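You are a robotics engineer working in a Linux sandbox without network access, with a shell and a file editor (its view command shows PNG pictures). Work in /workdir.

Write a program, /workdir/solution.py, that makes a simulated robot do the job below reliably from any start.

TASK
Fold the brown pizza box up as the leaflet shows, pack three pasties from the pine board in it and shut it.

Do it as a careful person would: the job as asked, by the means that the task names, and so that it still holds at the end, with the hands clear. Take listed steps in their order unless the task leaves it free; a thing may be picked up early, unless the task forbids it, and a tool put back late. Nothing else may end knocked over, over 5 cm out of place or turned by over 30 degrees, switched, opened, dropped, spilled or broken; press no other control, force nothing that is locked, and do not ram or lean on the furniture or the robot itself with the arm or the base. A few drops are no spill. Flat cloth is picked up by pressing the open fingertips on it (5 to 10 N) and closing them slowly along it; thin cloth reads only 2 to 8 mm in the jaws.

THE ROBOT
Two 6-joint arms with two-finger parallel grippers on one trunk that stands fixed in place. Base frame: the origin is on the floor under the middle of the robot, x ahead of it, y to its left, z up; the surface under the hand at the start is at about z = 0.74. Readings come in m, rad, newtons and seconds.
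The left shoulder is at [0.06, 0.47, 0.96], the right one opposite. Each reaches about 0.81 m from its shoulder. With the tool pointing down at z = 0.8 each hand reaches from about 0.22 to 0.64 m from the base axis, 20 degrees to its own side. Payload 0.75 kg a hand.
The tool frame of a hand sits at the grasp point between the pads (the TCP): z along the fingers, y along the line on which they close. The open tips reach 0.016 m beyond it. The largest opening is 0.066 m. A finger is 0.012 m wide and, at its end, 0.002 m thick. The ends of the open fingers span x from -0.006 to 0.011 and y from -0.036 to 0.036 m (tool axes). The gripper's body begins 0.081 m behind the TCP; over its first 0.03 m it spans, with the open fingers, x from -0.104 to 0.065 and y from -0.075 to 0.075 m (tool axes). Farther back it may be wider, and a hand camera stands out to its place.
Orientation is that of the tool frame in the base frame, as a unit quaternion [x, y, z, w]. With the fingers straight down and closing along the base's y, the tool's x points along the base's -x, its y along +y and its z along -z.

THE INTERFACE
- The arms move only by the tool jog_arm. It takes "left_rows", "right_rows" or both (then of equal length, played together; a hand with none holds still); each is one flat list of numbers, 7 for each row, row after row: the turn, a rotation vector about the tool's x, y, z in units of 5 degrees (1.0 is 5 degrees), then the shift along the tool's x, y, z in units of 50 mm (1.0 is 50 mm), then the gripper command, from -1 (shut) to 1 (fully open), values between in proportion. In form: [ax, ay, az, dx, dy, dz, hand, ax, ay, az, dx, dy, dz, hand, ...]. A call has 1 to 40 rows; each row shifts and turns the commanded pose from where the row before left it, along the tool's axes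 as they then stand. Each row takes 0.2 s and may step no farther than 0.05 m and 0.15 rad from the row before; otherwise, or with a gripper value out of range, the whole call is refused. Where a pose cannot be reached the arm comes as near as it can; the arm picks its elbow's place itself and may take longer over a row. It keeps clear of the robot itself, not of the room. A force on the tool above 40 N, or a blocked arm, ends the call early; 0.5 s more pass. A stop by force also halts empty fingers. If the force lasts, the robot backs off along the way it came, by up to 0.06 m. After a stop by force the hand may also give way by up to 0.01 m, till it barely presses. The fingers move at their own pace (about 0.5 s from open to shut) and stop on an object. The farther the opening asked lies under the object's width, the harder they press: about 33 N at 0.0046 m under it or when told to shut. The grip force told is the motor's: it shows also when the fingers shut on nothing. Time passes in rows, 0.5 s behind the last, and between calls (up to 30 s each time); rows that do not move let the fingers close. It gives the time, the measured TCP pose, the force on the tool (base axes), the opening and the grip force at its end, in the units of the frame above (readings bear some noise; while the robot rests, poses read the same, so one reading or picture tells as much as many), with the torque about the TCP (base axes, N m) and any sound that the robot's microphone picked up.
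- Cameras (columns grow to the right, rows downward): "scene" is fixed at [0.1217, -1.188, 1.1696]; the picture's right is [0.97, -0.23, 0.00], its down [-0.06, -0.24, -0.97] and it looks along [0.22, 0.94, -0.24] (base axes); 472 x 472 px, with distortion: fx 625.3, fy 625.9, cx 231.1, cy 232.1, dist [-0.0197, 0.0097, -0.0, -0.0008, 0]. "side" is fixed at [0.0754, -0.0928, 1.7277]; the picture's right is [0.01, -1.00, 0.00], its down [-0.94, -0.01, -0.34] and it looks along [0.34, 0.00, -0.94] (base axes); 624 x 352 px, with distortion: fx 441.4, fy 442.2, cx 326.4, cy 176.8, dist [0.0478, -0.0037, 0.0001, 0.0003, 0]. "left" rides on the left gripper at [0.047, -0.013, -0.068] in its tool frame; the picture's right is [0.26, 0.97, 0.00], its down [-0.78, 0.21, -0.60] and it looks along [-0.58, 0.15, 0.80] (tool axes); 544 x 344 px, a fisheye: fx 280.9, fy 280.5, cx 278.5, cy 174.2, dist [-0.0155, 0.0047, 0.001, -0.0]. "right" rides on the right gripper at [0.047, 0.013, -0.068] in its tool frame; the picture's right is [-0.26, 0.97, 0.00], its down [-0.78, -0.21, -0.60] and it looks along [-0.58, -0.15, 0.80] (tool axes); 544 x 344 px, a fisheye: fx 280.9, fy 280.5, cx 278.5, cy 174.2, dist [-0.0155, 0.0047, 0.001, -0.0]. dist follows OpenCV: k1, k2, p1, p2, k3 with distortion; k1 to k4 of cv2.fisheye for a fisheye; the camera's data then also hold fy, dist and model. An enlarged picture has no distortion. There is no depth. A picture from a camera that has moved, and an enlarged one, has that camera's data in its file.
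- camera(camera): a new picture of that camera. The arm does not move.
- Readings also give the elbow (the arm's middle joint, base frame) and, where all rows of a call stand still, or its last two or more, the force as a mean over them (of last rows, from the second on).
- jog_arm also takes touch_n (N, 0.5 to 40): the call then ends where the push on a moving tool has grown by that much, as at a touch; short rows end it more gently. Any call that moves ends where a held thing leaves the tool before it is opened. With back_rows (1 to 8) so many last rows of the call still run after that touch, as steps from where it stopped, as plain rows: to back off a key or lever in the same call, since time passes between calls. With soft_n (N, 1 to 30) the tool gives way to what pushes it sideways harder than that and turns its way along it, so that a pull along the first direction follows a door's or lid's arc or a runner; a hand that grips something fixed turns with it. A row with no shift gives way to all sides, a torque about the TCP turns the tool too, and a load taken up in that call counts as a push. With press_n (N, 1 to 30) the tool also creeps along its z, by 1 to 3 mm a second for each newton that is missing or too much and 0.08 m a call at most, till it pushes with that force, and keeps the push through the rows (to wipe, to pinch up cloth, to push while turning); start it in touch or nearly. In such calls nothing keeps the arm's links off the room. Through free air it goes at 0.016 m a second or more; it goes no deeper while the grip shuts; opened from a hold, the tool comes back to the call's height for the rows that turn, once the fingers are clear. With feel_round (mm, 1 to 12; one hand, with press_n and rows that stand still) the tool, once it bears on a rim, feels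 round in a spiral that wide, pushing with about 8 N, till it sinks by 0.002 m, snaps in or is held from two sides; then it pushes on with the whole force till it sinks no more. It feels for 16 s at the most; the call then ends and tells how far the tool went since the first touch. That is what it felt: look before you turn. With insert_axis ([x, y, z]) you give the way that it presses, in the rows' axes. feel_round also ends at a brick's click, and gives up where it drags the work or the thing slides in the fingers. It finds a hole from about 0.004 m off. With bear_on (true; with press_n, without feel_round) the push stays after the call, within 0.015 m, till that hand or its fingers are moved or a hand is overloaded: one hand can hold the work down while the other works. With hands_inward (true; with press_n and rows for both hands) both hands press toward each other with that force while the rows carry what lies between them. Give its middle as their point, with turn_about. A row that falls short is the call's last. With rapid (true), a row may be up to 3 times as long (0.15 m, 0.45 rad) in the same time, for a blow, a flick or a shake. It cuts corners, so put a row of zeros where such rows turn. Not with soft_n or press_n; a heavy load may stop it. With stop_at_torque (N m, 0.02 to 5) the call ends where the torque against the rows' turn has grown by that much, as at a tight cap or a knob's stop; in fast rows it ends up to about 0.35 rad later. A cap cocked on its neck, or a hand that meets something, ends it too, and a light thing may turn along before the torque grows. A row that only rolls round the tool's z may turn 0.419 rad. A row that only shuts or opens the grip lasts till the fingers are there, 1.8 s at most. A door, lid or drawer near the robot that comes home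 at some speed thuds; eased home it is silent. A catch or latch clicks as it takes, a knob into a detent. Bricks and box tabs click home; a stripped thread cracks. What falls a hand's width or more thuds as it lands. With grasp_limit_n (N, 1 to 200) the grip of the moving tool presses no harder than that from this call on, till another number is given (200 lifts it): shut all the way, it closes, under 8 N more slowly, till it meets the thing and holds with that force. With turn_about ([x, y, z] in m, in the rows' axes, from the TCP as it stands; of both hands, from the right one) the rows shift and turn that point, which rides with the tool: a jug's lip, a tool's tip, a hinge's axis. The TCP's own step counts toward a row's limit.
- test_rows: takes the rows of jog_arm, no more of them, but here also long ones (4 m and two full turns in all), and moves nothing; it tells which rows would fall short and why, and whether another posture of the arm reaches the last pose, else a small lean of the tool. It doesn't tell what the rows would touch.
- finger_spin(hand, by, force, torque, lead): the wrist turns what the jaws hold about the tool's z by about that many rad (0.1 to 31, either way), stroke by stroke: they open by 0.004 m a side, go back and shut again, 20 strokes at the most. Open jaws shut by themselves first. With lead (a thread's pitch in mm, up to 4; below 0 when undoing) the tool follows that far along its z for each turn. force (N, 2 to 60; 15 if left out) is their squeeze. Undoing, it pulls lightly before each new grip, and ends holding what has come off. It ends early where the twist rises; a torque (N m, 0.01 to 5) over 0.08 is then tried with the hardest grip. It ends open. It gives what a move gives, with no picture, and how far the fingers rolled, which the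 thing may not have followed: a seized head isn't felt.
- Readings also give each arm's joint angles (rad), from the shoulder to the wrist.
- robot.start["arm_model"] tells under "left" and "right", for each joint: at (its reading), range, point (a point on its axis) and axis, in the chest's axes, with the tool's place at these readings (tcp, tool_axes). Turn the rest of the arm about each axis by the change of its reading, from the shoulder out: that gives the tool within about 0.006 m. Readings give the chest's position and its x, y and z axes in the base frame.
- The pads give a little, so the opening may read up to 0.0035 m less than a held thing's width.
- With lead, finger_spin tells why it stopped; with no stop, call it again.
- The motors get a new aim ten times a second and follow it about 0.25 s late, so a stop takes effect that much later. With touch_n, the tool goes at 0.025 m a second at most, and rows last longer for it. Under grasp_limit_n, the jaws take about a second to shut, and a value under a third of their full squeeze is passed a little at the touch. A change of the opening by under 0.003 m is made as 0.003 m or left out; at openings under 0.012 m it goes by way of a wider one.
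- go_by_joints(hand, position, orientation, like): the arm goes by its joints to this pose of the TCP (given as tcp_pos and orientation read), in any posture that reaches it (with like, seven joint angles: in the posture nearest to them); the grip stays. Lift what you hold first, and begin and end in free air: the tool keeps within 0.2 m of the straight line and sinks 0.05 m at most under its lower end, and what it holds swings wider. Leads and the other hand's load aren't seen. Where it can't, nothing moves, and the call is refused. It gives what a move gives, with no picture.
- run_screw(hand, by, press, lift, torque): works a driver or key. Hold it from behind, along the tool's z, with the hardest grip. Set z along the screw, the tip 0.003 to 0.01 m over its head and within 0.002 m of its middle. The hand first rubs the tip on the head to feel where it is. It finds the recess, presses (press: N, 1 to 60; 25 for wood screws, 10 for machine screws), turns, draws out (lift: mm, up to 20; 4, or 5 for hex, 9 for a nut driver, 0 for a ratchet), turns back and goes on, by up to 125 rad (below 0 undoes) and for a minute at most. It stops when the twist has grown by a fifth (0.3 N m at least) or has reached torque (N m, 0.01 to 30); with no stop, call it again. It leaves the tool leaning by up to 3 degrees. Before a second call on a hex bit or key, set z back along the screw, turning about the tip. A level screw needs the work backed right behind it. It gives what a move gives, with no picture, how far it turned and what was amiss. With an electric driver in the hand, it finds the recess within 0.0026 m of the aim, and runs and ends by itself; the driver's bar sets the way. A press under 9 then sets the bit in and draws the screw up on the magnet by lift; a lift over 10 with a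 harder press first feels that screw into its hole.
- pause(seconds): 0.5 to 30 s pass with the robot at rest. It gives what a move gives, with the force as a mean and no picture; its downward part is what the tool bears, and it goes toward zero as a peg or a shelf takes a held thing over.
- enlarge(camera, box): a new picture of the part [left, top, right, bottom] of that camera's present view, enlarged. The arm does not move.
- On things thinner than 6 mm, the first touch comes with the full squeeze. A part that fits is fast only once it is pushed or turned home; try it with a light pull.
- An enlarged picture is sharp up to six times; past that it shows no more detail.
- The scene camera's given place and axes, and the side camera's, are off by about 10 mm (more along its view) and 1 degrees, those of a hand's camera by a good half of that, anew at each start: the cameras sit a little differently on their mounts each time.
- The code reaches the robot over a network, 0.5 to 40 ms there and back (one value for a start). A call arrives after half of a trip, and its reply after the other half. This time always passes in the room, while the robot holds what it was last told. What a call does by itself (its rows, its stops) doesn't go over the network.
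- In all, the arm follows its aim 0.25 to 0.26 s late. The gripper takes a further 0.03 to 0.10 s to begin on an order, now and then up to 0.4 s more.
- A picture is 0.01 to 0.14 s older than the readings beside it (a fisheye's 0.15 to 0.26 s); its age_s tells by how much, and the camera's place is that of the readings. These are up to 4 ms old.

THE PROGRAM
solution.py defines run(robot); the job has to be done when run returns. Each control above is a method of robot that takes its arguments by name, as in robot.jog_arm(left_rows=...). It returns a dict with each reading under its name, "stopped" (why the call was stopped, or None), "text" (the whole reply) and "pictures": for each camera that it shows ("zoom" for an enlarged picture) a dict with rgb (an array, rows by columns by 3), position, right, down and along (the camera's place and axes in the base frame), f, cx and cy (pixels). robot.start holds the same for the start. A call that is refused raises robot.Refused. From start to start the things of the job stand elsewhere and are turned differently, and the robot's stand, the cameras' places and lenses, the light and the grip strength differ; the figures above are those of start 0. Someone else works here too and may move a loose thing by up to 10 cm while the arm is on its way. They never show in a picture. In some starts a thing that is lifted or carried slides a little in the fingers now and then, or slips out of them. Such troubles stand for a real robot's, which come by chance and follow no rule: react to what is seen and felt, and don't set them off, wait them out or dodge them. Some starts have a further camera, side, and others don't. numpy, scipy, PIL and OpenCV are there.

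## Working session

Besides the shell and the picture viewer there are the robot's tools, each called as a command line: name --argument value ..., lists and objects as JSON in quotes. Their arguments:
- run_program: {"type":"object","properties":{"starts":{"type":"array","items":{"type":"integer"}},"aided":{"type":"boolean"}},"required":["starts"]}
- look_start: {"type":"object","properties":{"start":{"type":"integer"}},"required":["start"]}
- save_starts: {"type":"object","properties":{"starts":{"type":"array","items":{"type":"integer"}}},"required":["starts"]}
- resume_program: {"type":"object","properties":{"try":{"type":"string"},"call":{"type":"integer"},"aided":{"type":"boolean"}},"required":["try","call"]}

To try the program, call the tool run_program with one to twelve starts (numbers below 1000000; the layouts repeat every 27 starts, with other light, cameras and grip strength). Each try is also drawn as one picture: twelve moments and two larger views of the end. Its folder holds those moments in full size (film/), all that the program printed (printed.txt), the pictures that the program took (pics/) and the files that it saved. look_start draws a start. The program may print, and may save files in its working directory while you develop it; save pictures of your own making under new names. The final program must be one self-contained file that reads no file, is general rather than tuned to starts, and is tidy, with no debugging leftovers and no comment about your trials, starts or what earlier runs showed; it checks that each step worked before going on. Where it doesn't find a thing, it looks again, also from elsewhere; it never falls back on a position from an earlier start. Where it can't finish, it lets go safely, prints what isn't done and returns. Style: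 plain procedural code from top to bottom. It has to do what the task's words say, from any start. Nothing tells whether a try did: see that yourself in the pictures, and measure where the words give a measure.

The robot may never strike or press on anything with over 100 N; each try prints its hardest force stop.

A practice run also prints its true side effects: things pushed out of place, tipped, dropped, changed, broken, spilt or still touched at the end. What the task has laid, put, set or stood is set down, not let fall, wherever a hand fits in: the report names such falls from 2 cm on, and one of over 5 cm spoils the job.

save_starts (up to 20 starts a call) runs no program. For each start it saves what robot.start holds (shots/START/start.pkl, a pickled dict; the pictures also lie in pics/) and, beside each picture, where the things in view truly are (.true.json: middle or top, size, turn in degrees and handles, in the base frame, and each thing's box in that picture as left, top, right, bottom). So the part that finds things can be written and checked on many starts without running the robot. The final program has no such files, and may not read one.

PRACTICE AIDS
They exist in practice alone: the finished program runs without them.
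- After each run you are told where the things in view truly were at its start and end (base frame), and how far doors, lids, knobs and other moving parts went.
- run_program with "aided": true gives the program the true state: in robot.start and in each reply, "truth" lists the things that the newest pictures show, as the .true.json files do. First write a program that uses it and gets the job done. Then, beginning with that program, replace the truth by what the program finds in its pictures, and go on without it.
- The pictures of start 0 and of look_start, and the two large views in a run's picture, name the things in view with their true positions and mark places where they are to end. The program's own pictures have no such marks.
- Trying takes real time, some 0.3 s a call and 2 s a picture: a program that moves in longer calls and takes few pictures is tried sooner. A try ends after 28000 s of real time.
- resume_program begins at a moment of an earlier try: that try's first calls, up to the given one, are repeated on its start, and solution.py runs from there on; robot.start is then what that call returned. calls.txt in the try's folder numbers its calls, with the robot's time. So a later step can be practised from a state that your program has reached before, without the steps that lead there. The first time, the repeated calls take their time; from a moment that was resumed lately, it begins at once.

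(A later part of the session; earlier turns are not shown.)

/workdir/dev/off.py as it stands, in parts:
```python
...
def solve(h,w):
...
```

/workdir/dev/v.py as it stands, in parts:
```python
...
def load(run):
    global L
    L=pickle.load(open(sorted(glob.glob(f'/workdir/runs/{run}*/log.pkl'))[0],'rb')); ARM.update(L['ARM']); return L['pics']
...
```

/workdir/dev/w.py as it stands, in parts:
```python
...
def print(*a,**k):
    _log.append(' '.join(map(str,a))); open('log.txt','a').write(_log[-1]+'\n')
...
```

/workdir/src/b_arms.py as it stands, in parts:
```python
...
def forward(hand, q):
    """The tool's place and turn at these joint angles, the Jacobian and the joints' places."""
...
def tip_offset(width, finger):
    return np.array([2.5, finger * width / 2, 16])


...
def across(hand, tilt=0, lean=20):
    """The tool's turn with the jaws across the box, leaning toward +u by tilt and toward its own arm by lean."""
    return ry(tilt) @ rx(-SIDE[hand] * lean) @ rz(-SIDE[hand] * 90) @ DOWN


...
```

View /workdir/leaf.png

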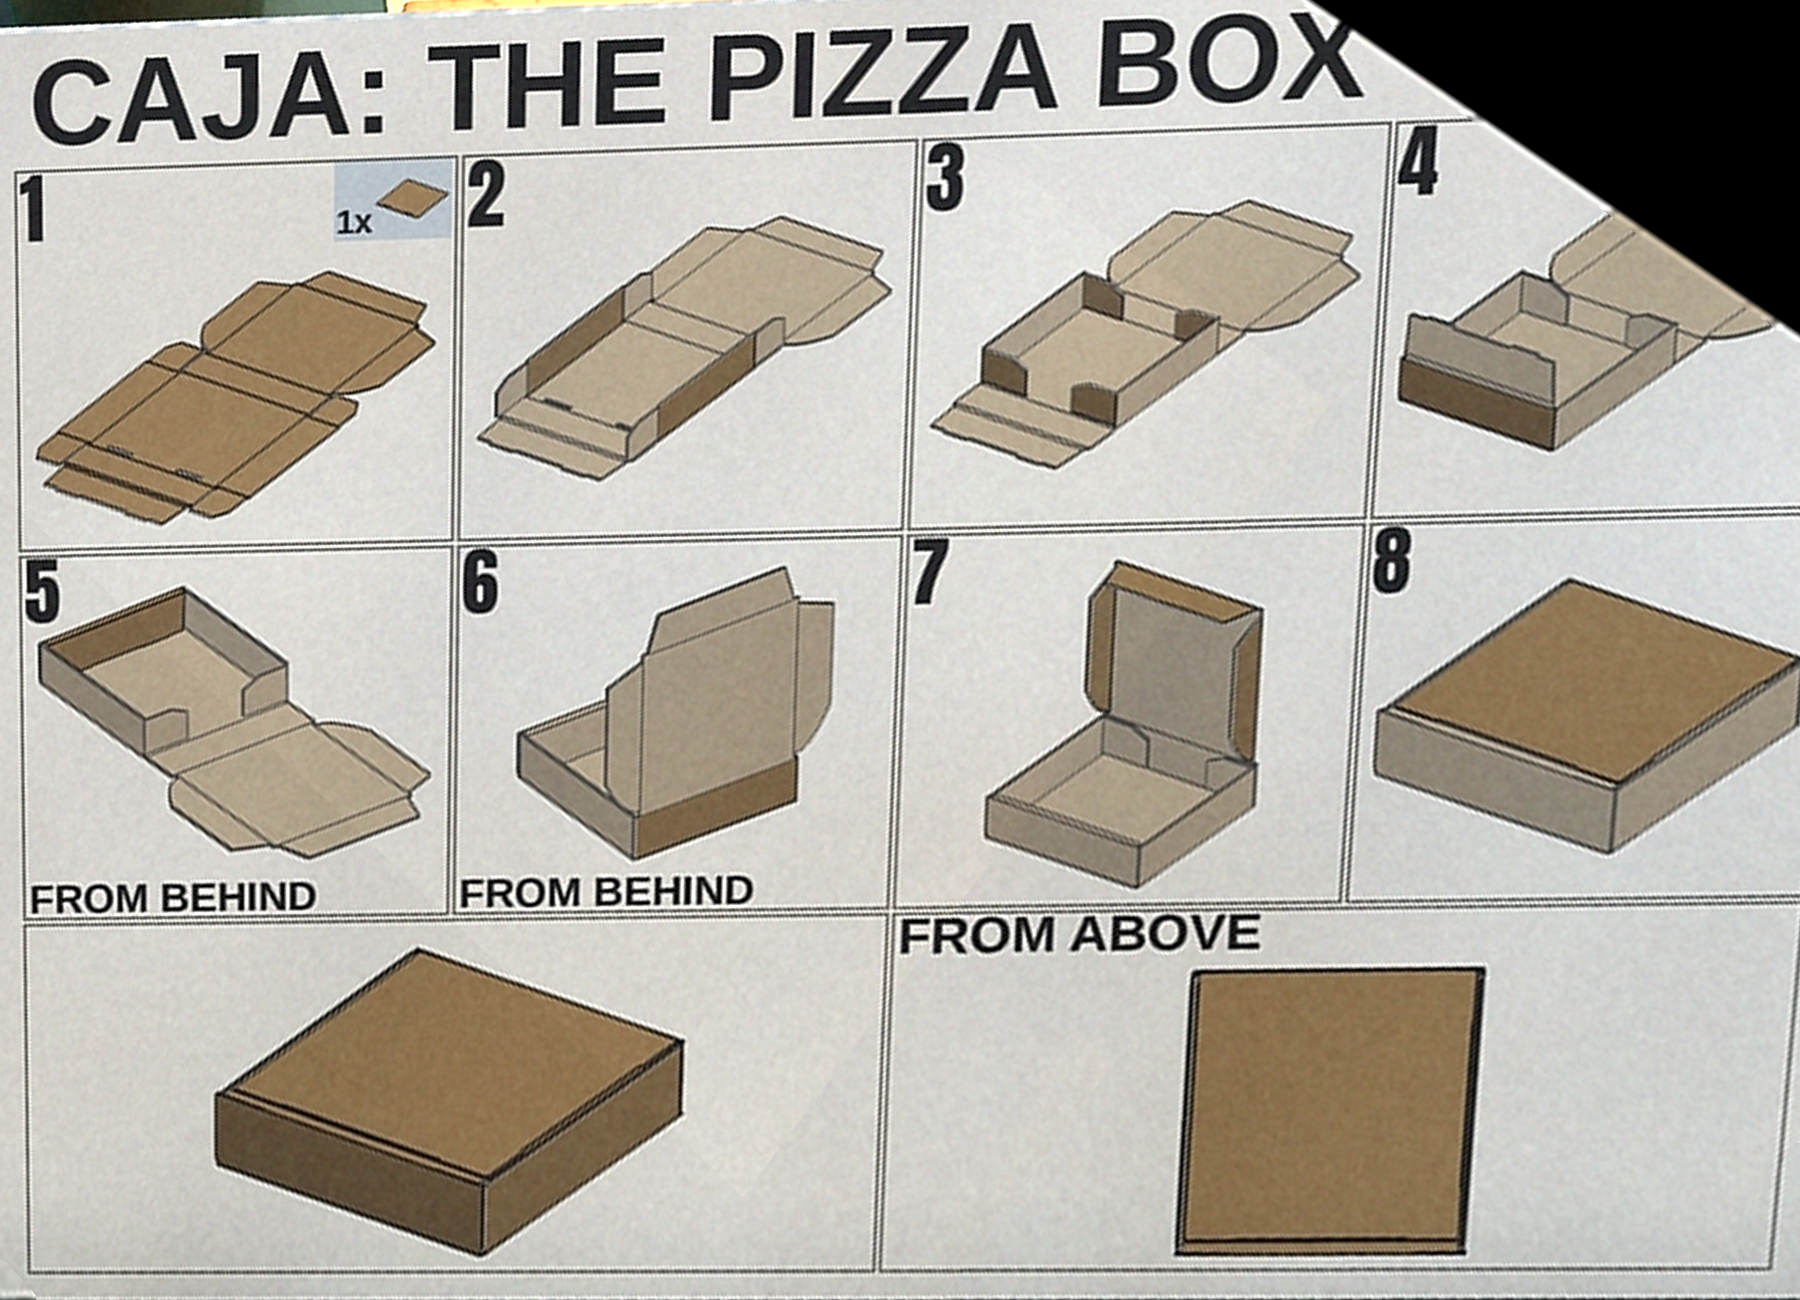

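```bash
cd /workdir; cat dev/lg.py; cat dev/off.py; cat dev/v.py; cat dev/mont.py; cat runs/059_start0/log.txt | cut -c1-220
```

```text
# per-call truth and fingertips: lg.py run first last names...
import sys
exec(open('/workdir/dev/v.py').read())
run,a,b=sys.argv[1],int(sys.argv[2]),int(sys.argv[3]); names=[n.replace('_',' ') for n in sys.argv[4:]]
P=load(run); M=pickle.load(open(sorted(glob.glob(f'/workdir/runs/{run}*/marks.pkl'))[0],'rb'))
E=sorted([(p['n']-1,i,p['EST']) for i,p in enumerate(P)]+[(m['n'],1e6,m['EST']) for m in M.values()],key=lambda e:e[:2])
for e in L['log']:
    if a<=e['n']<=b:
        EST.update(next((x[2] for x in E if x[0]>=e['n']),E[-1][2]) if 0 else [x[2] for x in E if x[0]<e['n']][-1]); NOW['reading']=e['r']; DEV['truth']=e['truth']
        print(e['n'],f"{e['r']['time_s']:.0f}s",*[f"{h[0].upper()}{tip(h).round().astype(int).tolist()} F{np.array(e['r'][h+'_force']).round().astype(int).tolist()} w{opening(h):.0f}" for h in HANDS],'|',*[e['truth'].get(n) for n in names],tb())
exec(open('/workdir/dev/h.py').read())
OFFLINE=1
from scipy.spatial import cKDTree, ConvexHull
def surf(V,step=4):
    V=np.array(V,float); o=[]
    for s in ConvexHull(V).simplices:
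        a,b,c=V[s]; n=int(max(np.linalg.norm(b-a),np.linalg.norm(c-a),np.linalg.norm(c-b))/step)+1
        o+=[a+(b-a)*i/n+(c-a)*j/n for i in range(n+1) for j in range(n+1-i)]
    return np.unique(np.round(np.array(o)/step*2)*step/2 if step>3 else np.round(o,1),axis=0)
def rect(x0,x1,y0,y1,z): return [(x,y,z) for x in (x0,x1) for y in (y0,y1)]
FING=surf(rect(-2.7,7.7,0,2,16)+rect(-24,29,6.5,32,-48),3); CARR=surf(rect(-22,27,2,36,-48)+rect(-20,24,0,40,-92),6)
BODY=np.vstack([surf(rect(-20,25,-55,55,-81)+rect(-20,25,-55,55,-100),7),surf(rect(-28,28,-38,38,-100)+rect(-28,28,-38,38,-215),8)])
BLOCK=surf([(x,y,z) for x,z in ((-104,-100),(-113,-122),(-75,-138),(-28,-132),(-28,-115)) for y in (-23,23)],6)
CAM=surf(rect(36,65,-12,12,-60)+rect(25,60,-12,12,-88),6)
def parts(h,q,w):
    p,R,_=true_pose(h,q); P={}
    for f in (-1,1): P['finger%+d'%f]=(FING+[0,w/2,0])*[1,f,1]; P['carr%+d'%f]=(CARR+[0,w/2,0])*[1,f,1]
    P.update(body=BODY,block=BLOCK,cam=CAM+[0,-13*SIDE[h],0])
    return {k:v@R.T+p for k,v in P.items()}
def panel_dist(P,name,frames):
    r,t=frames[name]; L=(P-t)@r; c=np.array(PANELS[name][3],np.float32); dz=np.abs(L[:,2]-1.5)-1.5
    lo,hi=c.min(0),c.max(0); bb=np.maximum(np.maximum(lo-L[:,:2],L[:,:2]-hi),0); d=np.hypot(np.linalg.norm(bb,axis=1),np.maximum(dz,0))
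    k=np.argsort(d)[:150]
    return min(np.hypot(max(0,-cv2.pointPolygonTest(c,(float(a),float(b)),True)),max(z,0)) for (a,b),z in zip(L[k,:2],dz[k]))
def near(h,lim=10,skip=()):
    F=panel_frames(EST['x']); o=[]
    for k,P in parts(h,AIM[h]['q'],AIM[h]['w']).items():
        for n in NAMES:
            if n in skip: continue
            d=panel_dist(P,n,F)
            if d<lim: o.append(f'{k}|{n}:{d:.0f}')
    return ' '.join(o)
WORST={}
def audit(aims):
    n=len(next(iter(aims.values())))
    def low(k,v,info=''):
        if v<WORST.get(k,(1e9,))[0]: WORST[k]=(v,info)
    for i in sorted(set([*range(1,n,2),n-1])):
        a={h:aims[h][i] if h in aims else AIM[h] for h in HANDS}; C={}
        for h in HANDS:
            q=a[h]['q']; P=parts(h,q,a[h]['w']); C[h]=np.vstack(list(P.values()))[::2]
            if h not in aims: continue
            m=np.minimum(q-ARM[h]['range'][:,0],ARM[h]['range'][:,1]-q); low(h[0]+' limit',m.min()*57.3,f'j{m.argmin()}'); low(h[0]+' q5',q[4]*57.3)
            low('stand',np.hypot(np.maximum(C[h][:,0]-165,0),np.maximum(C[h][:,2]-830,0)).min(),h[0])
            for k in P:
                if not k.startswith('finger'): low('table',P[k][:,2].min()-740,h[0]+k)
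        low('hands',cKDTree(C['left']).query(C['right'],distance_upper_bound=150)[0].min())
def report(tag=''):
    print(tag,' '.join(f'{k}={v[0]:.0f}{v[1]}' for k,v in sorted(WORST.items()))); WORST.clear()
_plan=plan
def plan(*a):
    aims=_plan(*a); audit(aims); return aims
def move(speed=30,spin=7,wait=0,trim=False,**args):
    paths={h:args.pop(h) for h in HANDS if h in args}
    for h,a in plan(paths,speed,spin).items(): AIM[h]=a[-1]
def read_joints(h): return AIM[h]['q'] if h in AIM else _rj(h)
def opening(h): return AIM[h]['w']
def look(*a,**k): return True
def pic(*a): pass
def sh(*a): pass
def angles(): pass
def mark(n): report(n)
class Fake:
    Refused=Exception
    def __init__(s,st): s.start=st
def _rj(hand): return inverse(hand,*read_pose(hand),np.array(NOW['reading'][hand+'_joint angles'])[JOINTS])[0]
def box(x,y,yaw=0):
    for k,v in zip(('x','y','yaw'),(x,y,yaw)): expect(k,v)
def fresh(x=400,y=20,yaw=0):
    AIM.clear(); begin(Fake(START)); box(x,y,yaw)
    move(**{h:[mirror_pose(h,400,200,170,across(h,0,0))] for h in HANDS}); WORST.clear()
START=pickle.load(open('/workdir/shots/8/start.pkl','rb')); fresh()
def solve(h,w):
    best=None
    for q6 in (0,-1.5,1.5):
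        q,ok=joints_for(h,w['p'],w['R'],np.array([SIDE[h]*0.7,0.5,1.0,0,1.4,q6]))
        if np.abs(forward(h,q)[0]-w['p']).max()<0.5:
            q[5]=(q[5]+np.pi)%(2*np.pi)-np.pi
            m=np.minimum(q-ARM[h]['range'][:,0],ARM[h]['range'][:,1]-q).min()
            if best is None or m>best[0]: best=(m,q)
    return best or (-9,None)
# offline replay of logged pictures
exec(open('/workdir/dev/h.py').read())
def load(run):
    global L
    L=pickle.load(open(sorted(glob.glob(f'/workdir/runs/{run}*/log.pkl'))[0],'rb')); ARM.update(L['ARM']); return L['pics']
class Cam:
    def __init__(s,e): s.e=e
    def camera(s,camera): return dict(pictures={camera:s.e['pic']})
def replay(e,est=True):
    NOW.update(robot=Cam(e),reading=e['reading'])
    if est: EST.update(copy.deepcopy(e['EST']))
    return snapshot(e['hand'])
def overlay(p,scale=2,wire=False):
    im=cv2.resize((255*(p['rgb'][...,::-1]/255.)**(1/1.3)).astype(np.uint8),None,fx=scale,fy=scale,interpolation=cv2.INTER_CUBIC)
    view,frames=viewpoint(p,EST['x'])[0],panel_frames(EST['x'])
    if wire:
        for q in project(p,view,placed(frames,EDGE_POINTS+[0,0,1.5],EDGE_OWNERS)): cv2.circle(im,tuple(np.int32((q+.5)*scale)),1,(255,0,0),-1)
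    flat,own,px,nr=silhouette(p,view,frames); off,found=card_edges(p,px,nr,3)
    wrong=(sample(p['table'],px-4*nr)>0.7)|(sample(p['card'],px+4*nr)>0.7)
    for q,f,w in zip(px,found,wrong): cv2.circle(im,tuple(np.int32((q+.5)*scale)),2,(0,0,255) if w else (0,255,0) if f else (0,255,255),-1)
    return im
def show(ims,cols=2): cv2.imwrite('/workdir/t.png',np.vstack([np.hstack(ims[i:i+cols]+[ims[0]*0]*(cols-len(ims[i:i+cols]))) for i in range(0,len(ims),cols)]))
import sys,glob,cv2,numpy as np
def mont(files,cols,out='t.png',h=None,gain=1.0):
    ims=[cv2.imread(f) for f in files]
    h=h or max(i.shape[0] for i in ims)
    ims=[cv2.resize(i,(int(i.shape[1]*h/i.shape[0]),h),interpolation=cv2.INTER_AREA if i.shape[0]>h else cv2.INTER_CUBIC) for i in ims]
    for i,f in zip(ims,files):
        i[:]=(255*(i/255.)**(1/gain)).astype(np.uint8); cv2.putText(i,f.split('/')[-1][:-4],(4,16),0,0.5,(0,255,255),1)
    rows=[np.hstack(ims[i:i+cols]) for i in range(0,len(ims),cols)]
    W=max(r.shape[1] for r in rows)
    cv2.imwrite(out,np.vstack([np.pad(r,((0,0),(0,W-r.shape[1]),(0,0))) for r in rows]))
if __name__=='__main__':
    run=sorted(glob.glob('runs/%s*'%sys.argv[1]))[-1] if sys.argv[1]!='last' else sorted(glob.glob('runs/*'))[-1]
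    fs=[f for f in sorted(glob.glob(run+'/pics/*%s.png'%sys.argv[2])) if '/000_' not in f]
    if len(sys.argv)>6: fs=eval('fs[%s]'%sys.argv[6])
    mont(fs,int(sys.argv[3]),h=int(sys.argv[4]) if len(sys.argv)>4 else None,gain=float(sys.argv[5]) if len(sys.argv)>5 else 1.3)
[survey#0: call 0, 0 s]
   true  box 374,-15,-1 est 377.3,-12.6,-0.8
     est 15  [(171, 7), (170, 1), (173, 32), (262, 6), (144, 25), (221, 0), (124, 36), (187, 5), (142, 31), (206, 2)]
[fold_sides#1: call 15, 15 s]
   slid 27 box 435,17,-1 est 437.3,20.3,-0.5 [(251, 4), (178, 7), (246, 2), (177, 5)]
[prise_wall-1#2: call 27, 33 s]
   true near=21.2 box 436,16,-1 est 439.0,19.3,-0.7
     est 41  near=20 [(184, 6), (246, 2), (183, 9), (246, 2)]
   slid 41 box 436,16,-1 est 439.0,19.3,-0.7 []
[sweep_wall-19#3: call 41, 56 s]
   true near=86.8 nfe=-12.9 nbe=-13.0 box 437,16,-1 est 439.1,18.9,-0.5
     est 51  near=87 near back ear=-13 near front ear=-13 [(212, 7), (259, 6), (142, 51), (209, 41)]
   slid 57 box 389,17,-1 est 391.1,19.7,-0.6 [(249, 3), (202, 10)]
[prise_wall1#4: call 57, 90 s]
   true near=86.3 nfe=-12.9 nbe=-13.0 far=21.8 box 381,12,3 est 383.3,15.0,3.1
     est 71  far=21 [(210, 13), (248, 14), (210, 13), (248, 14)]
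   slid 77 box 401,17,0 est 402.6,20.3,0.6 [(245, 3), (206, 13)]
[sweep_wall19#5: call 77, 121 s]
   true near=86.3 nfe=-12.8 nbe=-12.9 far=84.3 ffe=-6.3 fbe=-6.3 box 401,18,0 est 402.4,21.5,1.1
     est 87  far=85 far back ear=-7 far front ear=-7 [(218, 17), (246, 1), (186, 26), (226, 23)]
[fold_ears#6: call 87, 146 s]
   slid 87 box 401,18,0 est 402.4,21.5,1.1 []
[sweep_ear1-1#7: call 87, 146 s]
   true near=86.2 nfe=-12.8 nbe=-12.9 far=84.5 ffe=87.7 fbe=-6.3 box 399,19,0 est 401.7,21.7,0.7
     est 97  far front ear=83 [(199, 18), (240, 3), (193, 42), (229, 22)]
   slid 97 box 399,19,0 est 401.7,21.7,0.7 []
[sweep_ear-1-1#8: call 97, 168 s]
   true near=87.0 nfe=83.7 nbe=-12.9 far=84.5 ffe=87.6 fbe=-6.3 box 397,19,0 est 400.1,21.8,0.5
     est 107  near front ear=82 [(172, 9), (242, 4), (170, 37), (231, 25)]
   slid 107 box 397,19,0 est 400.1,21.8,0.5 []
[sweep_ear11#9: call 107, 189 s]
   true near=86.9 nfe=83.7 nbe=-12.9 far=84.7 ffe=87.6 fbe=84.1 box 398,19,0 est 400.4,21.8,0.7
     est 117  far back ear=82 [(170, 8), (239, 1), (158, 23), (232, 8)]
   slid 117 box 398,19,0 est 400.4,21.8,0.7 []
[sweep_ear-11#10: call 117, 211 s]
   true near=87.3 nfe=83.7 nbe=83.6 far=84.6 ffe=87.6 fbe=84.0 box 397,18,0 est 399.8,21.5,0.7
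     est 127  near back ear=82 [(188, 3), (244, 0), (170, 25), (245, 1)]
[fold_front#11: call 127, 232 s]
   slid 127 box 397,18,0 est 399.8,21.5,0.7 []
[close_front#12: call 127, 232 s]
  !! 137 stopped in row 30 (right hand): the held thing left the tool; the commanded pose is now the measured one
  !! 144 heard: click, click
   true front=89.5 rim=79.5 inner=99.5 near=89.4 nfe=89.6 nbe=83.4 far=88.8 ffe=89.6 fbe=83.9 box 400,22,1 est 403.7,24.1,1.8
     est 149  front=88 inner=90 rim=90 [(167, 4), (245, 0), (208, 40), (227, 28), (112, 17), (156, 72), (136, 4), (157, 63)]
[press_rim#13: call 149, 286 s]
   true front=89.4 rim=89.1 inner=90.0 near=89.4 nfe=89.6 nbe=83.4 far=89.2 ffe=89.6 fbe=83.9 box 400,22,1 est 404.4,23.9,1.9
     est 155  front=90 inner=90 rim=90 [(164, 6), (223, 3), (173, 39), (217, 13)]
[fold_back#14: call 155, 294 s]
[raise_lid#15: call 155, 294 s]
   true front=89.4 rim=89.1 inner=90.0 back=36.0 near=89.3 nfe=89.6 nbe=84.7 far=89.1 ffe=89.6 fbe=84.5 box 402,18,1 est 403.6,21.9,1.0
     est 168  back=36 [(203, 2), (74, 4), (201, 2), (74, 4)]
[fold_wings_and_flap#16: call 168, 334 s]
[roll_wing-1#17: call 168, 334 s]
   true front=89.4 rim=89.1 inner=90.0 back=36.1 lid=-3.8 near=89.3 nfe=89.6 nbe=84.7 nw=125.6 far=89.1 ffe=89.6 fbe=84.5 box 401,20,0 est 403.2,23.5,0.7
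     est 177  near wing=74 [(196, 1), (80, 4)]
[roll_wing1#18: call 177, 359 s]
   true front=89.4 rim=89.1 inner=90.0 back=36.3 lid=-2.2 near=89.3 nfe=89.6 nbe=84.6 nw=125.6 far=89.1 ffe=89.6 fbe=84.5 fw=127.9 box 403,23,1 est 405.6,27.7,1.5
     est 186  far wing=70 [(200, 0), (75, 9)]
[squeeze_wing-1#19: call 186, 384 s]
   true front=89.4 rim=89.1 inner=90.1 back=33.8 near=89.2 nfe=89.6 nbe=84.2 nw=172.0 far=89.1 ffe=89.6 fbe=84.1 fw=127.9 box 403,23,1 est 406.5,28.6,1.1
     est 194  near wing=95 [(199, 2), (105, 3)]
[squeeze_wing1#20: call 194, 406 s]
   true front=89.4 rim=89.1 inner=90.1 back=32.2 near=89.2 nfe=89.6 nbe=83.9 nw=172.0 far=89.1 ffe=89.6 fbe=84.1 fw=172.0 box 405,25,1 est 408.2,31.8,1.5
     est 202  far wing=97 [(201, 2), (107, 2)]
[bend_flap#21: call 202, 428 s]
   true front=89.4 rim=89.1 inner=90.1 back=32.2 flap=59.9 near=89.2 nfe=89.6 nbe=83.8 nw=96.4 far=89.1 ffe=89.6 fbe=84.0 fw=96.3 box 405,25,1 est 407.9,32.3,1.3
     est 211  flap=60 [(223, 2), (105, 1)]
[pack#22: call 211, 452 s]
   true front=89.4 rim=89.1 inner=90.1 back=32.2 flap=59.9 near=89.2 nfe=89.6 nbe=83.8 nw=96.4 far=89.1 ffe=89.6 fbe=84.0 fw=96.3 box 375,-58,0 est 379.1,-52.8,0.9
     est 219  [(183, 27), (110, 4)]
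   sees 221 [] true [(516, -297, 764, -88, 0), (436, -296, 764, -96, 0), (356, -295, 764, -85, 0)]
[carry_pasty#23: call 221, 468 s]
   sees 223 [(362, -291, 95, 93, 44, 3231, 12), (441, -292, 86, 94, 47, 3381, 12), (518, -292, 96, 94, 44, 3084, 12)] true [(516, -297, 764, -88, 0), (436, -296, 764, -96, 0), (356, -295, 764, -85, 0)]
   sees 225 [(361, -292, 96, 92, 46, 3267, 12), (436, -300, 75, 79, 47, 2675, 12), (520, -292, 89, 95, 50, 3559, 12)] true [(516, -297, 764, -88, 0), (436, -296, 764, -96, 0), (356, -295, 764, -85, 0)]
carry_pasty: the pasty is not in the jaws
   true front=89.4 rim=89.1 inner=90.1 back=32.2 flap=59.9 near=89.2 nfe=89.6 nbe=83.8 nw=96.4 far=89.1 ffe=89.6 fbe=84.0 fw=96.2 box 375,-58,0 est 379.4,-52.8,1.0
     est 236  [(176, 25), (109, 4)]
   sees 238 [] true [(512, -297, 764, -88, 0), (432, -296, 764, -96, 0), (352, -294, 764, -84, 0)]
[carry_pasty#24: call 238, 496 s]
   sees 240 [(358, -291, 96, 93, 39, 2850, 12), (438, -291, 87, 93, 47, 3393, 12), (515, -292, 94, 93, 44, 3188, 12)] true [(512, -297, 764, -88, 0), (432, -296, 764, -96, 0), (352, -294, 764, -84, 0)]
   sees 242 [(357, -292, 96, 92, 42, 2868, 12), (433, -298, 75, 81, 47, 2706, 12), (517, -292, 89, 95, 51, 3543, 12)] true [(512, -297, 764, -88, 0), (432, -296, 764, -96, 0), (352, -294, 764, -84, 0)]
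   true front=89.4 rim=89.1 inner=90.1 back=32.3 flap=59.9 near=89.2 nfe=89.6 nbe=83.8 nw=96.4 far=89.1 ffe=89.6 fbe=84.0 fw=96.2 box 376,-58,0 est 379.4,-52.6,0.9
     est 251  [(176, 42), (117, 2)]
   sees 253 [(349, -81, 90, 87, 38, 2544, 12)] true [(343, -82, 755, -92, 0), (432, -296, 764, -96, 0), (512, -297, 764, -88, 0)]
[carry_pasty#25: call 253, 523 s]
   sees 255 [(438, -291, 86, 94, 47, 3426, 12), (515, -292, 94, 93, 45, 3264, 12)] true [(343, -82, 755, -92, 0), (432, -296, 764, -96, 0), (512, -297, 764, -88, 0)]
   sees 257 [(438, -292, 85, 92, 47, 3273, 12), (517, -290, 99, 93, 49, 2621, 12)] true [(343, -82, 755, -92, 0), (432, -296, 764, -96, 0), (512, -297, 764, -88, 0)]
   true front=89.4 rim=89.1 inner=90.1 back=32.3 flap=59.9 near=89.2 nfe=89.6 nbe=83.8 nw=96.3 far=89.1 ffe=89.6 fbe=84.0 fw=96.2 box 376,-58,1 est 379.8,-52.4,0.9
     est 266  [(173, 26), (112, 5)]
   sees 268 [(349, -81, 90, 86, 36, 2504, 12), (411, -81, 94, 87, 44, 3015, 12)] true [(344, -82, 755, -92, 0), (409, -83, 755, -89, 0), (512, -297, 764, -88, 0)]
[carry_pasty#26: call 268, 548 s]
   sees 270 [(514, -292, 95, 94, 44, 3237, 12)] true [(344, -82, 755, -92, 0), (409, -83, 755, -89, 0), (512, -297, 764, -88, 0)]
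   sees 272 [(517, -292, 93, 93, 47, 3327, 12)] true [(344, -82, 755, -92, 0), (409, -83, 755, -89, 0), (512, -297, 764, -88, 0)]
   true front=89.4 rim=89.1 inner=90.1 back=32.3 flap=59.9 near=89.2 nfe=89.6 nbe=83.8 nw=96.3 far=89.1 ffe=89.6 fbe=84.0 fw=96.2 box 377,-57,0 est 380.0,-51.1,0.9
     est 281  [(201, 15), (110, 4)]
   sees 283 [(373, 2, 179, 89, 51, 3444, 12), (349, -79, 90, 87, 38, 2517, 12), (411, -78, 95, 87, 44, 2961, 12)] true [(344, -81, 755, -92, 0), (410, -82, 755, -89, 0), (370, 1, 755, 178, 0)]
[shut#27: call 284, 576 s]
[lead_lid#28: call 284, 576 s]
   true front=89.4 rim=89.1 inner=90.1 back=90.5 lid=57.5 flap=59.9 near=89.2 nfe=89.6 nbe=90.0 nw=96.3 far=89.1 ffe=89.6 fbe=90.0 fw=96.2 box 377,-54,0 est 379.9,-51.8,1.2
     est 290  flap=58 lid=60 [(228, 0), (230, 0), (173, 33)]
[tuck_flap#29: call 290, 595 s]
   true front=89.4 rim=89.0 inner=90.1 back=87.4 lid=92.6 flap=87.0 near=89.2 nfe=89.6 nbe=89.4 nw=96.0 far=89.2 ffe=89.6 fbe=89.4 fw=95.9 box 376,-59,0 est 378.3,-57.9,0.8
     est 304  flap=60 lid=89 [(247, 0), (244, 0), (213, 0)]
   true front=89.4 rim=89.0 inner=90.1 back=87.4 lid=92.6 flap=87.0 near=89.2 nfe=89.6 nbe=89.4 nw=96.0 far=89.2 ffe=89.6 fbe=89.4 fw=95.9 box 376,-59,0 est 379.6,-58.8,0.6
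     est 308  back=88 flap=55 lid=78 [(178, 57), (243, 30), (170, 51), (263, 30), (86, 59), (178, 47), (48, 74), (179, 70), (36, 82), (179, 86), (96, 202), (179, 112)]
Stopped, because the lid does not stay shut. Not done: shut the box
[end: call 314, 634 s]
   true front=89.4 rim=89.0 inner=90.1 back=87.4 lid=92.6 flap=87.0 near=89.2 nfe=89.6 nbe=89.4 nw=96.0 far=89.2 ffe=89.6 fbe=89.4 fw=95.9 box 376,-59,0 est 379.6,-58.8,0.6
[(343, -84, 755, -93, 0), (409, -85, 755, -89, 0), (370, -1, 755, 177, 0)]
```

```bash
cd /workdir; cat > dev/x.py <<'E'
exec(open('/workdir/dev/off.py').read())
def coup(h,x,y,tilt,lean):
    w=at(np.array([x,y,3]),across(h,tilt,lean),0,frame=ROOM); m,q=solve(h,w)
    if q is None: return '     --      '
    p,r,J,_=forward(h,q); t=r@tip_offset(0,0); Jt=J[:3]+np.cross(J[3:].T,t).T
    C=Jt@np.diag(1/STIFFNESS)@Jt.T/1000
    return f'{C[2,0]/C[2,2]:+.2f},{C[2,1]/C[2,2]:+.2f} {m*57.3:3.0f}'
for h,ys in (('left',(170,250,300)),('right',(-120,-40,20))):
    for y in ys:
        print(h,y)
        for tilt,lean in ((0,20),(0,10),(0,0),(10,0),(18,0),(10,10),(18,10)):
            print('  ',(tilt,lean),' | '.join(coup(h,x,y,tilt,lean) for x in (320,380,440,500,560)))
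E
python dev/x.py; python - <<'E'
import numpy as np
np.set_printoptions(suppress=True,precision=0,linewidth=200)
import json,glob
for s in range(27):
    try:
        T=json.load(open(f'/workdir/shots/{s}/pics/000_scene.true.json'))
    except Exception as e: print(s,e); continue
    T=T if isinstance(T,list) else T.get('things',T)
    b=[t for t in T if t['name']=='brown pizza box']
    print(s,[(np.array(t['centre'])*1e3,t['yaw']) for t in b],end='; ')
E
```

```text
left 170
   (0, 20) +0.70,-0.74  43 | +0.65,-0.65  38 | +0.59,-0.57  32 | +0.51,-0.52  24 | +0.42,-0.48  14
   (0, 10) +0.68,-0.80  42 | +0.63,-0.66  37 | +0.57,-0.55  30 | +0.51,-0.47  22 | +0.43,-0.41  12
   (0, 0) +0.60,-0.69  39 | +0.60,-0.55  34 | +0.56,-0.43  27 | +0.51,-0.34  19 | +0.45,-0.25   6
   (10, 0) +0.36,-0.65  36 | +0.37,-0.54  30 | +0.36,-0.45  22 | +0.33,-0.36  12 |      --      
   (18, 0) +0.13,-0.64  32 | +0.17,-0.55  25 | +0.19,-0.47  17 | +0.18,-0.37   3 |      --      
   (10, 10) +0.43,-0.79  38 | +0.41,-0.68  33 | +0.37,-0.60  25 | +0.33,-0.52  16 | +0.25,-0.44  -1
   (18, 10) +0.21,-0.79  35 | +0.22,-0.70  28 | +0.21,-0.62  20 | +0.18,-0.54   9 |      --      
left 250
   (0, 20) +0.83,-0.74  46 | +0.79,-0.61  43 | +0.70,-0.54  36 | +0.61,-0.49  29 | +0.52,-0.45  20
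   (0, 10) +0.94,-0.77  48 | +0.83,-0.62  42 | +0.72,-0.51  36 | +0.63,-0.43  28 | +0.53,-0.38  19
   (0, 0) +0.84,-0.70  46 | +0.78,-0.53  40 | +0.71,-0.40  34 | +0.63,-0.30  26 | +0.55,-0.23  16
   (10, 0) +0.51,-0.62  42 | +0.51,-0.50  36 | +0.48,-0.40  29 | +0.43,-0.32  20 | +0.37,-0.25   7
   (18, 0) +0.21,-0.59  38 | +0.27,-0.50  32 | +0.28,-0.41  24 | +0.27,-0.34  14 |      --      
   (10, 10) +0.58,-0.78  44 | +0.54,-0.66  38 | +0.49,-0.57  31 | +0.43,-0.49  22 | +0.36,-0.43  11
   (18, 10) +0.29,-0.78  40 | +0.31,-0.68  34 | +0.30,-0.60  26 | +0.28,-0.52  17 | +0.22,-0.44   0
left 300
   (0, 20) +0.90,-0.71  41 | +0.85,-0.57  45 | +0.76,-0.50  38 | +0.67,-0.45  31 | +0.57,-0.43  22
   (0, 10) +1.10,-0.69  45 | +0.95,-0.55  45 | +0.81,-0.45  38 | +0.69,-0.39  31 | +0.58,-0.34  22
   (0, 0) +1.02,-0.66  49 | +0.91,-0.47  43 | +0.80,-0.35  37 | +0.69,-0.26  29 | +0.60,-0.19  20
   (10, 0) +0.61,-0.55  45 | +0.59,-0.43  39 | +0.55,-0.34  32 | +0.49,-0.27  23 | +0.42,-0.21  12
   (18, 0) +0.25,-0.51  41 | +0.32,-0.42  35 | +0.33,-0.35  27 | +0.32,-0.28  18 | +0.27,-0.22   2
   (10, 10) +0.67,-0.73  47 | +0.62,-0.61  40 | +0.56,-0.52  33 | +0.49,-0.45  25 | +0.41,-0.40  14
   (18, 10) +0.32,-0.73  42 | +0.36,-0.64  36 | +0.35,-0.56  29 | +0.32,-0.48  20 | +0.27,-0.41   6
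right -120
   (0, 20) +0.60,+0.74  40 | +0.56,+0.65  34 | +0.50,+0.58  28 | +0.44,+0.53  20 | +0.35,+0.48   9
   (0, 10) +0.54,+0.77  38 | +0.52,+0.65  32 | +0.48,+0.56  26 | +0.43,+0.48  17 | +0.36,+0.41   3
   (0, 0) +0.49,+0.65  34 | +0.50,+0.53  29 | +0.48,+0.43  22 | +0.44,+0.34  12 |      --      
   (10, 0) +0.27,+0.64  31 | +0.29,+0.54  24 | +0.29,+0.45  16 | +0.26,+0.36   2 |      --      
   (18, 0) +0.08,+0.64  27 | +0.11,+0.55  20 | +0.13,+0.47  10 |      --       |      --      
   (10, 10) +0.33,+0.76  34 | +0.32,+0.67  28 | +0.30,+0.59  20 | +0.25,+0.52  10 |      --      
   (18, 10) +0.15,+0.76  30 | +0.16,+0.69  24 | +0.15,+0.61  15 | +0.11,+0.52   0 |      --      
right -40
   (0, 20) +0.43,+0.71  32 | +0.41,+0.63  27 | +0.37,+0.57  20 | +0.31,+0.52  10 |      --      
   (0, 10) +0.37,+0.70  29 | +0.37,+0.61  23 | +0.35,+0.53  16 | +0.30,+0.45   3 |      --      
   (0, 0) +0.35,+0.57  24 | +0.37,+0.48  18 | +0.36,+0.39   9 |      --       |      --      
   (10, 0) +0.15,+0.58  20 | +0.17,+0.50  13 | +0.16,+0.41  -2 |      --       |      --      
   (18, 0) -0.01,+0.59  16 | +0.02,+0.51   7 |      --       |      --       |      --      
   (10, 10) +0.20,+0.70  25 | +0.20,+0.63  19 | +0.17,+0.55   9 |      --       |      --      
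   (18, 10) +0.05,+0.70  22 | +0.06,+0.63  14 | +0.03,+0.55   0 |      --       |      --      
right 20
   (0, 20) +0.32,+0.66  25 | +0.30,+0.60  19 | +0.27,+0.54  11 |      --       |      --      
   (0, 10) +0.27,+0.62  21 | +0.27,+0.55  14 | +0.25,+0.47   3 |      --       |      --      
   (0, 0) +0.27,+0.50  14 | +0.28,+0.42   5 |      --       |      --       |      --      
   (10, 0) +0.08,+0.52   9 |      --       |      --       |      --       |      --      
   (18, 0) -0.07,+0.51   3 |      --       |      --       |      --       |      --      
   (10, 10) +0.11,+0.63  16 | +0.10,+0.57   8 |      --       |      --       |      --      
   (18, 10) -0.02,+0.63  12 | -0.03,+0.56  -0 |      --       |      --       |      --      
0 [(array([374., -15., 741.]), -1.0)]; 1 [(array([329.,  -2., 741.]), -23.0)]; 2 [(array([353.,  25., 741.]), -19.0)]; 3 [(array([464., -33., 741.]), -12.0)]; 4 [(array([423.,  22., 741.]), 19.0)]; 5 [(array([423.,  28., 741.]), 24.0)]; 6 [(array([399.,  26., 741.]), -18.0)]; 7 [(array([361.,  13., 741.]), -22.0)]; 8 [(array([404.,  31., 741.]), 1.0)]; 9 [(array([420.,  -2., 741.]), -29.0)]; 10 [(array([374., -42., 741.]), -24.0)]; 11 [(array([412., -26., 741.]), 37.0)]; 12 [(array([407.,   0., 741.]), 10.0)]; 13 [(array([432.,   7., 741.]), 26.0)]; 14 [(array([333., -34., 741.]), 9.0)]; 15 [(array([402., -12., 741.]), 30.0)]; 16 [(array([376.,   8., 741.]), -22.0)]; 17 [(array([398.,  23., 741.]), 18.0)]; 18 [(array([384., -23., 741.]), -29.0)]; 19 [(array([432.,   7., 741.]), -12.0)]; 20 [(array([400.,  13., 741.]), -13.0)]; 21 [(array([420.,   1., 741.]), 2.0)]; 22 [(array([422.,  22., 741.]), 34.0)]; 23 [(array([338., -41., 741.]), 13.0)]; 24 [(array([438., -10., 741.]), 21.0)]; 25 [(array([436.,  16., 741.]), 23.0)]; 26 [(array([348.,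   8., 741.]), -1.0)]; 
```

```bash
cd /workdir; python dev/lg.py 059_start0 222 282 | sed 's/L\[[^R]*R/R/' | cut -c1-80; sed -n '225,232p' runs/059_start0/calls.txt | cut -c1-200; ls runs/059_start0
```

```text
222 471s R[15, -287, 218] F[7, 4, 0] w66 | box 375,-58,0
224 473s R[-21, -260, 85] F[1, 0, 3] w66 | box 375,-58,0
226 475s R[-21, -239, 15] F[-4, -4, 19] w66 | box 375,-58,0
227 483s R[-21, -238, 15] F[-2, -2, 17] w60 | box 375,-58,0
228 484s R[-21, -238, 15] F[-2, -2, 18] w60 | box 375,-58,0
229 485s R[-20, -238, 15] F[-2, -2, 18] w60 | box 375,-58,0
230 486s R[-20, -238, 15] F[-2, -2, 18] w60 | box 375,-58,0
231 488s R[-18, -237, 15] F[-2, -1, 15] w66 | box 375,-58,0
232 490s R[-22, -244, 59] F[0, 0, -5] w66 | box 375,-58,0
233 491s R[-22, -247, 111] F[-1, 1, -4] w66 | box 375,-58,0
234 494s R[-12, -14, 200] F[-6, -7, -2] w66 | box 375,-58,0
237 496s R[1, -74, 171] F[0, 0, 0] w66 | box 375,-58,0
239 498s R[18, -289, 218] F[6, 3, 0] w66 | box 375,-58,0
241 500s R[-26, -259, 83] F[1, 1, 2] w66 | box 375,-58,0
243 503s R[-25, -237, 15] F[-2, -2, 14] w66 | box 375,-58,0
244 510s R[-25, -235, 15] F[0, -1, 15] w42 | box 375,-58,0
245 512s R[-26, -238, 65] F[1, 0, -6] w39 | box 375,-58,0
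246 515s R[-32, -27, 70] F[-4, -6, 0] w39 | box 375,-58,0
247 517s R[-33, -25, 6] F[0, -2, 11] w39 | box 376,-58,0
248 520s R[-33, -27, 68] F[0, 0, -4] w50 | box 376,-58,0
249 522s R[-15, -13, 200] F[1, 0, -4] w66 | box 376,-58,0
252 523s R[2, -74, 172] F[0, 0, 1] w66 | box 376,-58,0
254 526s R[16, -286, 216] F[7, 3, 0] w66 | box 376,-58,0
256 528s R[52, -263, 82] F[1, 1, 3] w66 | box 376,-58,0
258 531s R[52, -239, 16] F[-4, -4, 11] w66 | box 376,-58,0
259 535s R[53, -238, 16] F[-4, -2, 10] w44 | box 376,-58,0
260 536s R[52, -240, 65] F[-1, 0, -5] w44 | box 376,-58,0
261 539s R[32, -23, 70] F[-7, -7, 0] w44 | box 376,-58,0
262 541s R[33, -25, 7] F[-1, -1, 8] w44 | box 376,-58,0
263 544s R[33, -27, 71] F[0, -1, -5] w52 | box 376,-58,1
264 546s R[-13, -12, 200] F[5, 7, -2] w66 | box 376,-58,1
267 548s R[-2, -74, 169] F[-2, -1, 0] w66 | box 376,-58,1
269 550s R[17, -290, 221] F[6, 3, 0] w66 | box 376,-58,1
271 552s R[129, -264, 83] F[-6, -2, 1] w66 | box 376,-58,1
273 555s R[134, -239, 16] F[-2, -1, 8] w66 | box 376,-58,1
274 559s R[134, -238, 16] F[-4, -1, 9] w44 | box 376,-58,1
275 561s R[133, -240, 64] F[1, 0, -5] w44 | box 376,-58,1
276 564s R[2, 54, 71] F[-7, -11, 0] w44 | box 376,-58,1
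277 566s R[1, 55, 7] F[-8, -11, 13] w44 | box 376,-58,0
278 569s R[0, 54, 68] F[0, 0, -4] w52 | box 377,-57,0
279 573s R[-14, -10, 199] F[6, 7, -2] w65 | box 377,-57,0
282 575s R[1, -72, 171] F[-1, 0, 1] w65 | box 377,-57,0
225 472.8 s camera
226 475.4 s jog_arm
227 482.6 s jog_arm
228 483.7 s jog_arm
229 485.0 s jog_arm
230 486.1 s jog_arm
231 488.2 s jog_arm
232 489.6 s jog_arm
calls.txt
film
film.png
log.pkl
log.txt
marks.pkl
pics
printed.txt
solution.py
```

```bash
cd /workdir; for r in 055 056 057 058; do echo $r; grep -v '^\[' runs/${r}_start3/printed.txt | cut -c1-170 | head -50; done
```

```text
055
   true front=89.4 rim=90.0 inner=89.1 back=30.9 flap=63.3 near=89.4 nfe=89.6 nbe=83.9 nw=91.4 far=89.2 ffe=90.6 fbe=87.9 fw=91.2 box 375,-50,0 est 380.5,-54.4,-0.1
   pasties [(442, -323, 764, -92, 0), (362, -326, 764, -81, 0), (522, -319, 764, -84, 0)]
294 down [-16.1, -277.7, 15.8] F[0, 0, 3] w64 box 375,-50,0
296 grip [-17.3, -276.8, 14.4] F[1, 0, 3] w44 box 375,-50,0
3.9
   pasties [(442, -323, 764, -92, 0), (363, -326, 764, -81, 0), (522, -319, 764, -84, 0)]
298 up [-16.6, -279.0, 68.3] F[0, 0, -6] w44 box 375,-50,0
   pasties [(363, -329, 818, -81, 0), (442, -323, 764, -92, 0), (522, -319, 764, -84, 0)]
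300 over [-26.4, -30.3, 71.1] F[-4, -6, 0] w44 box 375,-50,0
   pasties [(350, -80, 821, -91, 1), (442, -323, 764, -92, 0), (522, -319, 764, -84, 0)]
302 set [-33.9, -25.4, 6.0] F[0, 2, 1] w44 box 375,-50,0
   pasties [(343, -75, 755, -91, 1), (442, -323, 764, -92, 0), (522, -319, 764, -84, 0)]
304 off [-34.3, -25.7, 69.3] F[0, 1, -5] w52 box 375,-50,0
   pasties [(343, -75, 755, -91, 0), (442, -323, 764, -92, 0), (522, -319, 764, -84, 0)]
   pasties [(343, -75, 755, -91, 0), (442, -323, 764, -92, 0), (522, -319, 764, -84, 0)]
310 down [62.1, -273.8, 12.7] F[1, 1, 2] w64 box 375,-50,0
312 grip [60.4, -274.2, 10.4] F[0, 0, 4] w44 box 375,-50,0
3.7
   pasties [(343, -75, 755, -91, 0), (440, -323, 764, -93, 0), (522, -319, 764, -84, 0)]
314 up [63.0, -273.2, 64.2] F[0, 1, -6] w44 box 375,-50,0
   pasties [(343, -75, 755, -91, 0), (443, -322, 818, -92, 0), (522, -319, 764, -84, 0)]
316 over [36.3, -27.2, 66.6] F[-6, -7, 0] w44 box 375,-50,0
   pasties [(343, -75, 755, -91, 0), (413, -76, 820, -90, 1), (522, -319, 764, -84, 0)]
318 set [31.8, -25.6, 7.0] F[1, 1, 2] w44 box 375,-50,0
   pasties [(343, -75, 755, -91, 0), (409, -74, 760, -90, 0), (522, -319, 764, -84, 0)]
320 off [32.0, -25.4, 69.1] F[1, 1, -4] w52 box 375,-50,0
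   pasties [(343, -75, 755, -91, 0), (409, -74, 755, -90, 0), (522, -319, 764, -84, 0)]
   pasties [(343, -75, 755, -91, 0), (409, -74, 755, -90, 0), (522, -319, 764, -84, 0)]
326 down [140.7, -270.0, 13.4] F[1, 0, 3] w66 box 375,-50,0
328 grip [140.1, -269.3, 11.3] F[-1, 0, 4] w44 box 375,-50,0
3.5
   pasties [(343, -75, 755, -91, 0), (409, -74, 755, -90, 0), (520, -319, 764, -85, 0)]
330 up [139.6, -270.8, 64.6] F[1, 0, -4] w44 box 375,-50,0
   pasties [(343, -75, 755, -91, 0), (409, -74, 755, -90, 0), (519, -321, 817, -85, 0)]
332 over [2.9, 54.7, 68.5] F[-6, -10, 0] w44 box 375,-50,0
   pasties [(343, -75, 755, -91, 0), (409, -74, 755, -90, 0), (378, 4, 821, 178, 1)]
334 set [-0.5, 53.1, 6.0] F[-1, 0, 2] w44 box 375,-50,0
   pasties [(343, -75, 755, -91, 0), (409, -74, 755, -90, 0), (375, 3, 758, 177, 1)]
336 off [-0.2, 55.6, 70.1] F[1, 2, -4] w52 box 375,-50,0
   pasties [(343, -75, 755, -91, 0), (409, -74, 755, -90, 0), (375, 3, 755, 177, 0)]
   true front=89.4 rim=90.0 inner=89.1 back=30.9 flap=63.3 near=89.4 nfe=89.6 nbe=83.9 nw=91.4 far=89.2 ffe=90.6 fbe=87.9 fw=91.2 box 375,-50,0 est 380.5,-54.4,-0.1
056
Traceback (most recent call last):
  File "<string>", line 31, in run
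  File "solution.py", line 5, in run
    pack(); shut()
            ~~~~^^
  File "<string>", line 15, in w
  File "/workdir/src/k
   true front=89.4 rim=90.0 inner=89.1 back=51.3 lid=50.4 flap=45.4 near=89.2 nfe=89.6 nbe=86.4 nw=91.0 far=90.4 ffe=90.6 fbe=88.1 fw=91.1 box 377,-47,0 est 383.3,-53.0,-
057
Traceback (most recent call last):
  File "<string>", line 31, in run
  File "solution.py", line 7, in run
    shut()
    ~~~~^^
  File "<string>", line 15, in w
  File "/workdir/src/k_shut.py", line 
   true front=89.4 rim=89.3 inner=89.1 back=52.5 lid=50.9 flap=45.4 near=89.7 nfe=89.6 nbe=86.9 nw=89.9 far=89.9 ffe=90.6 fbe=88.0 fw=88.0 box 407,-177,12 est 386.9,-92.6
058
Traceback (most recent call last):
  File "<string>", line 32, in run
  File "solution.py", line 7, in run
    close_lid()
    ~~~~~~~~~^^
  File "/workdir/src/k_shut.py", line 63, in close_lid
    ra
```

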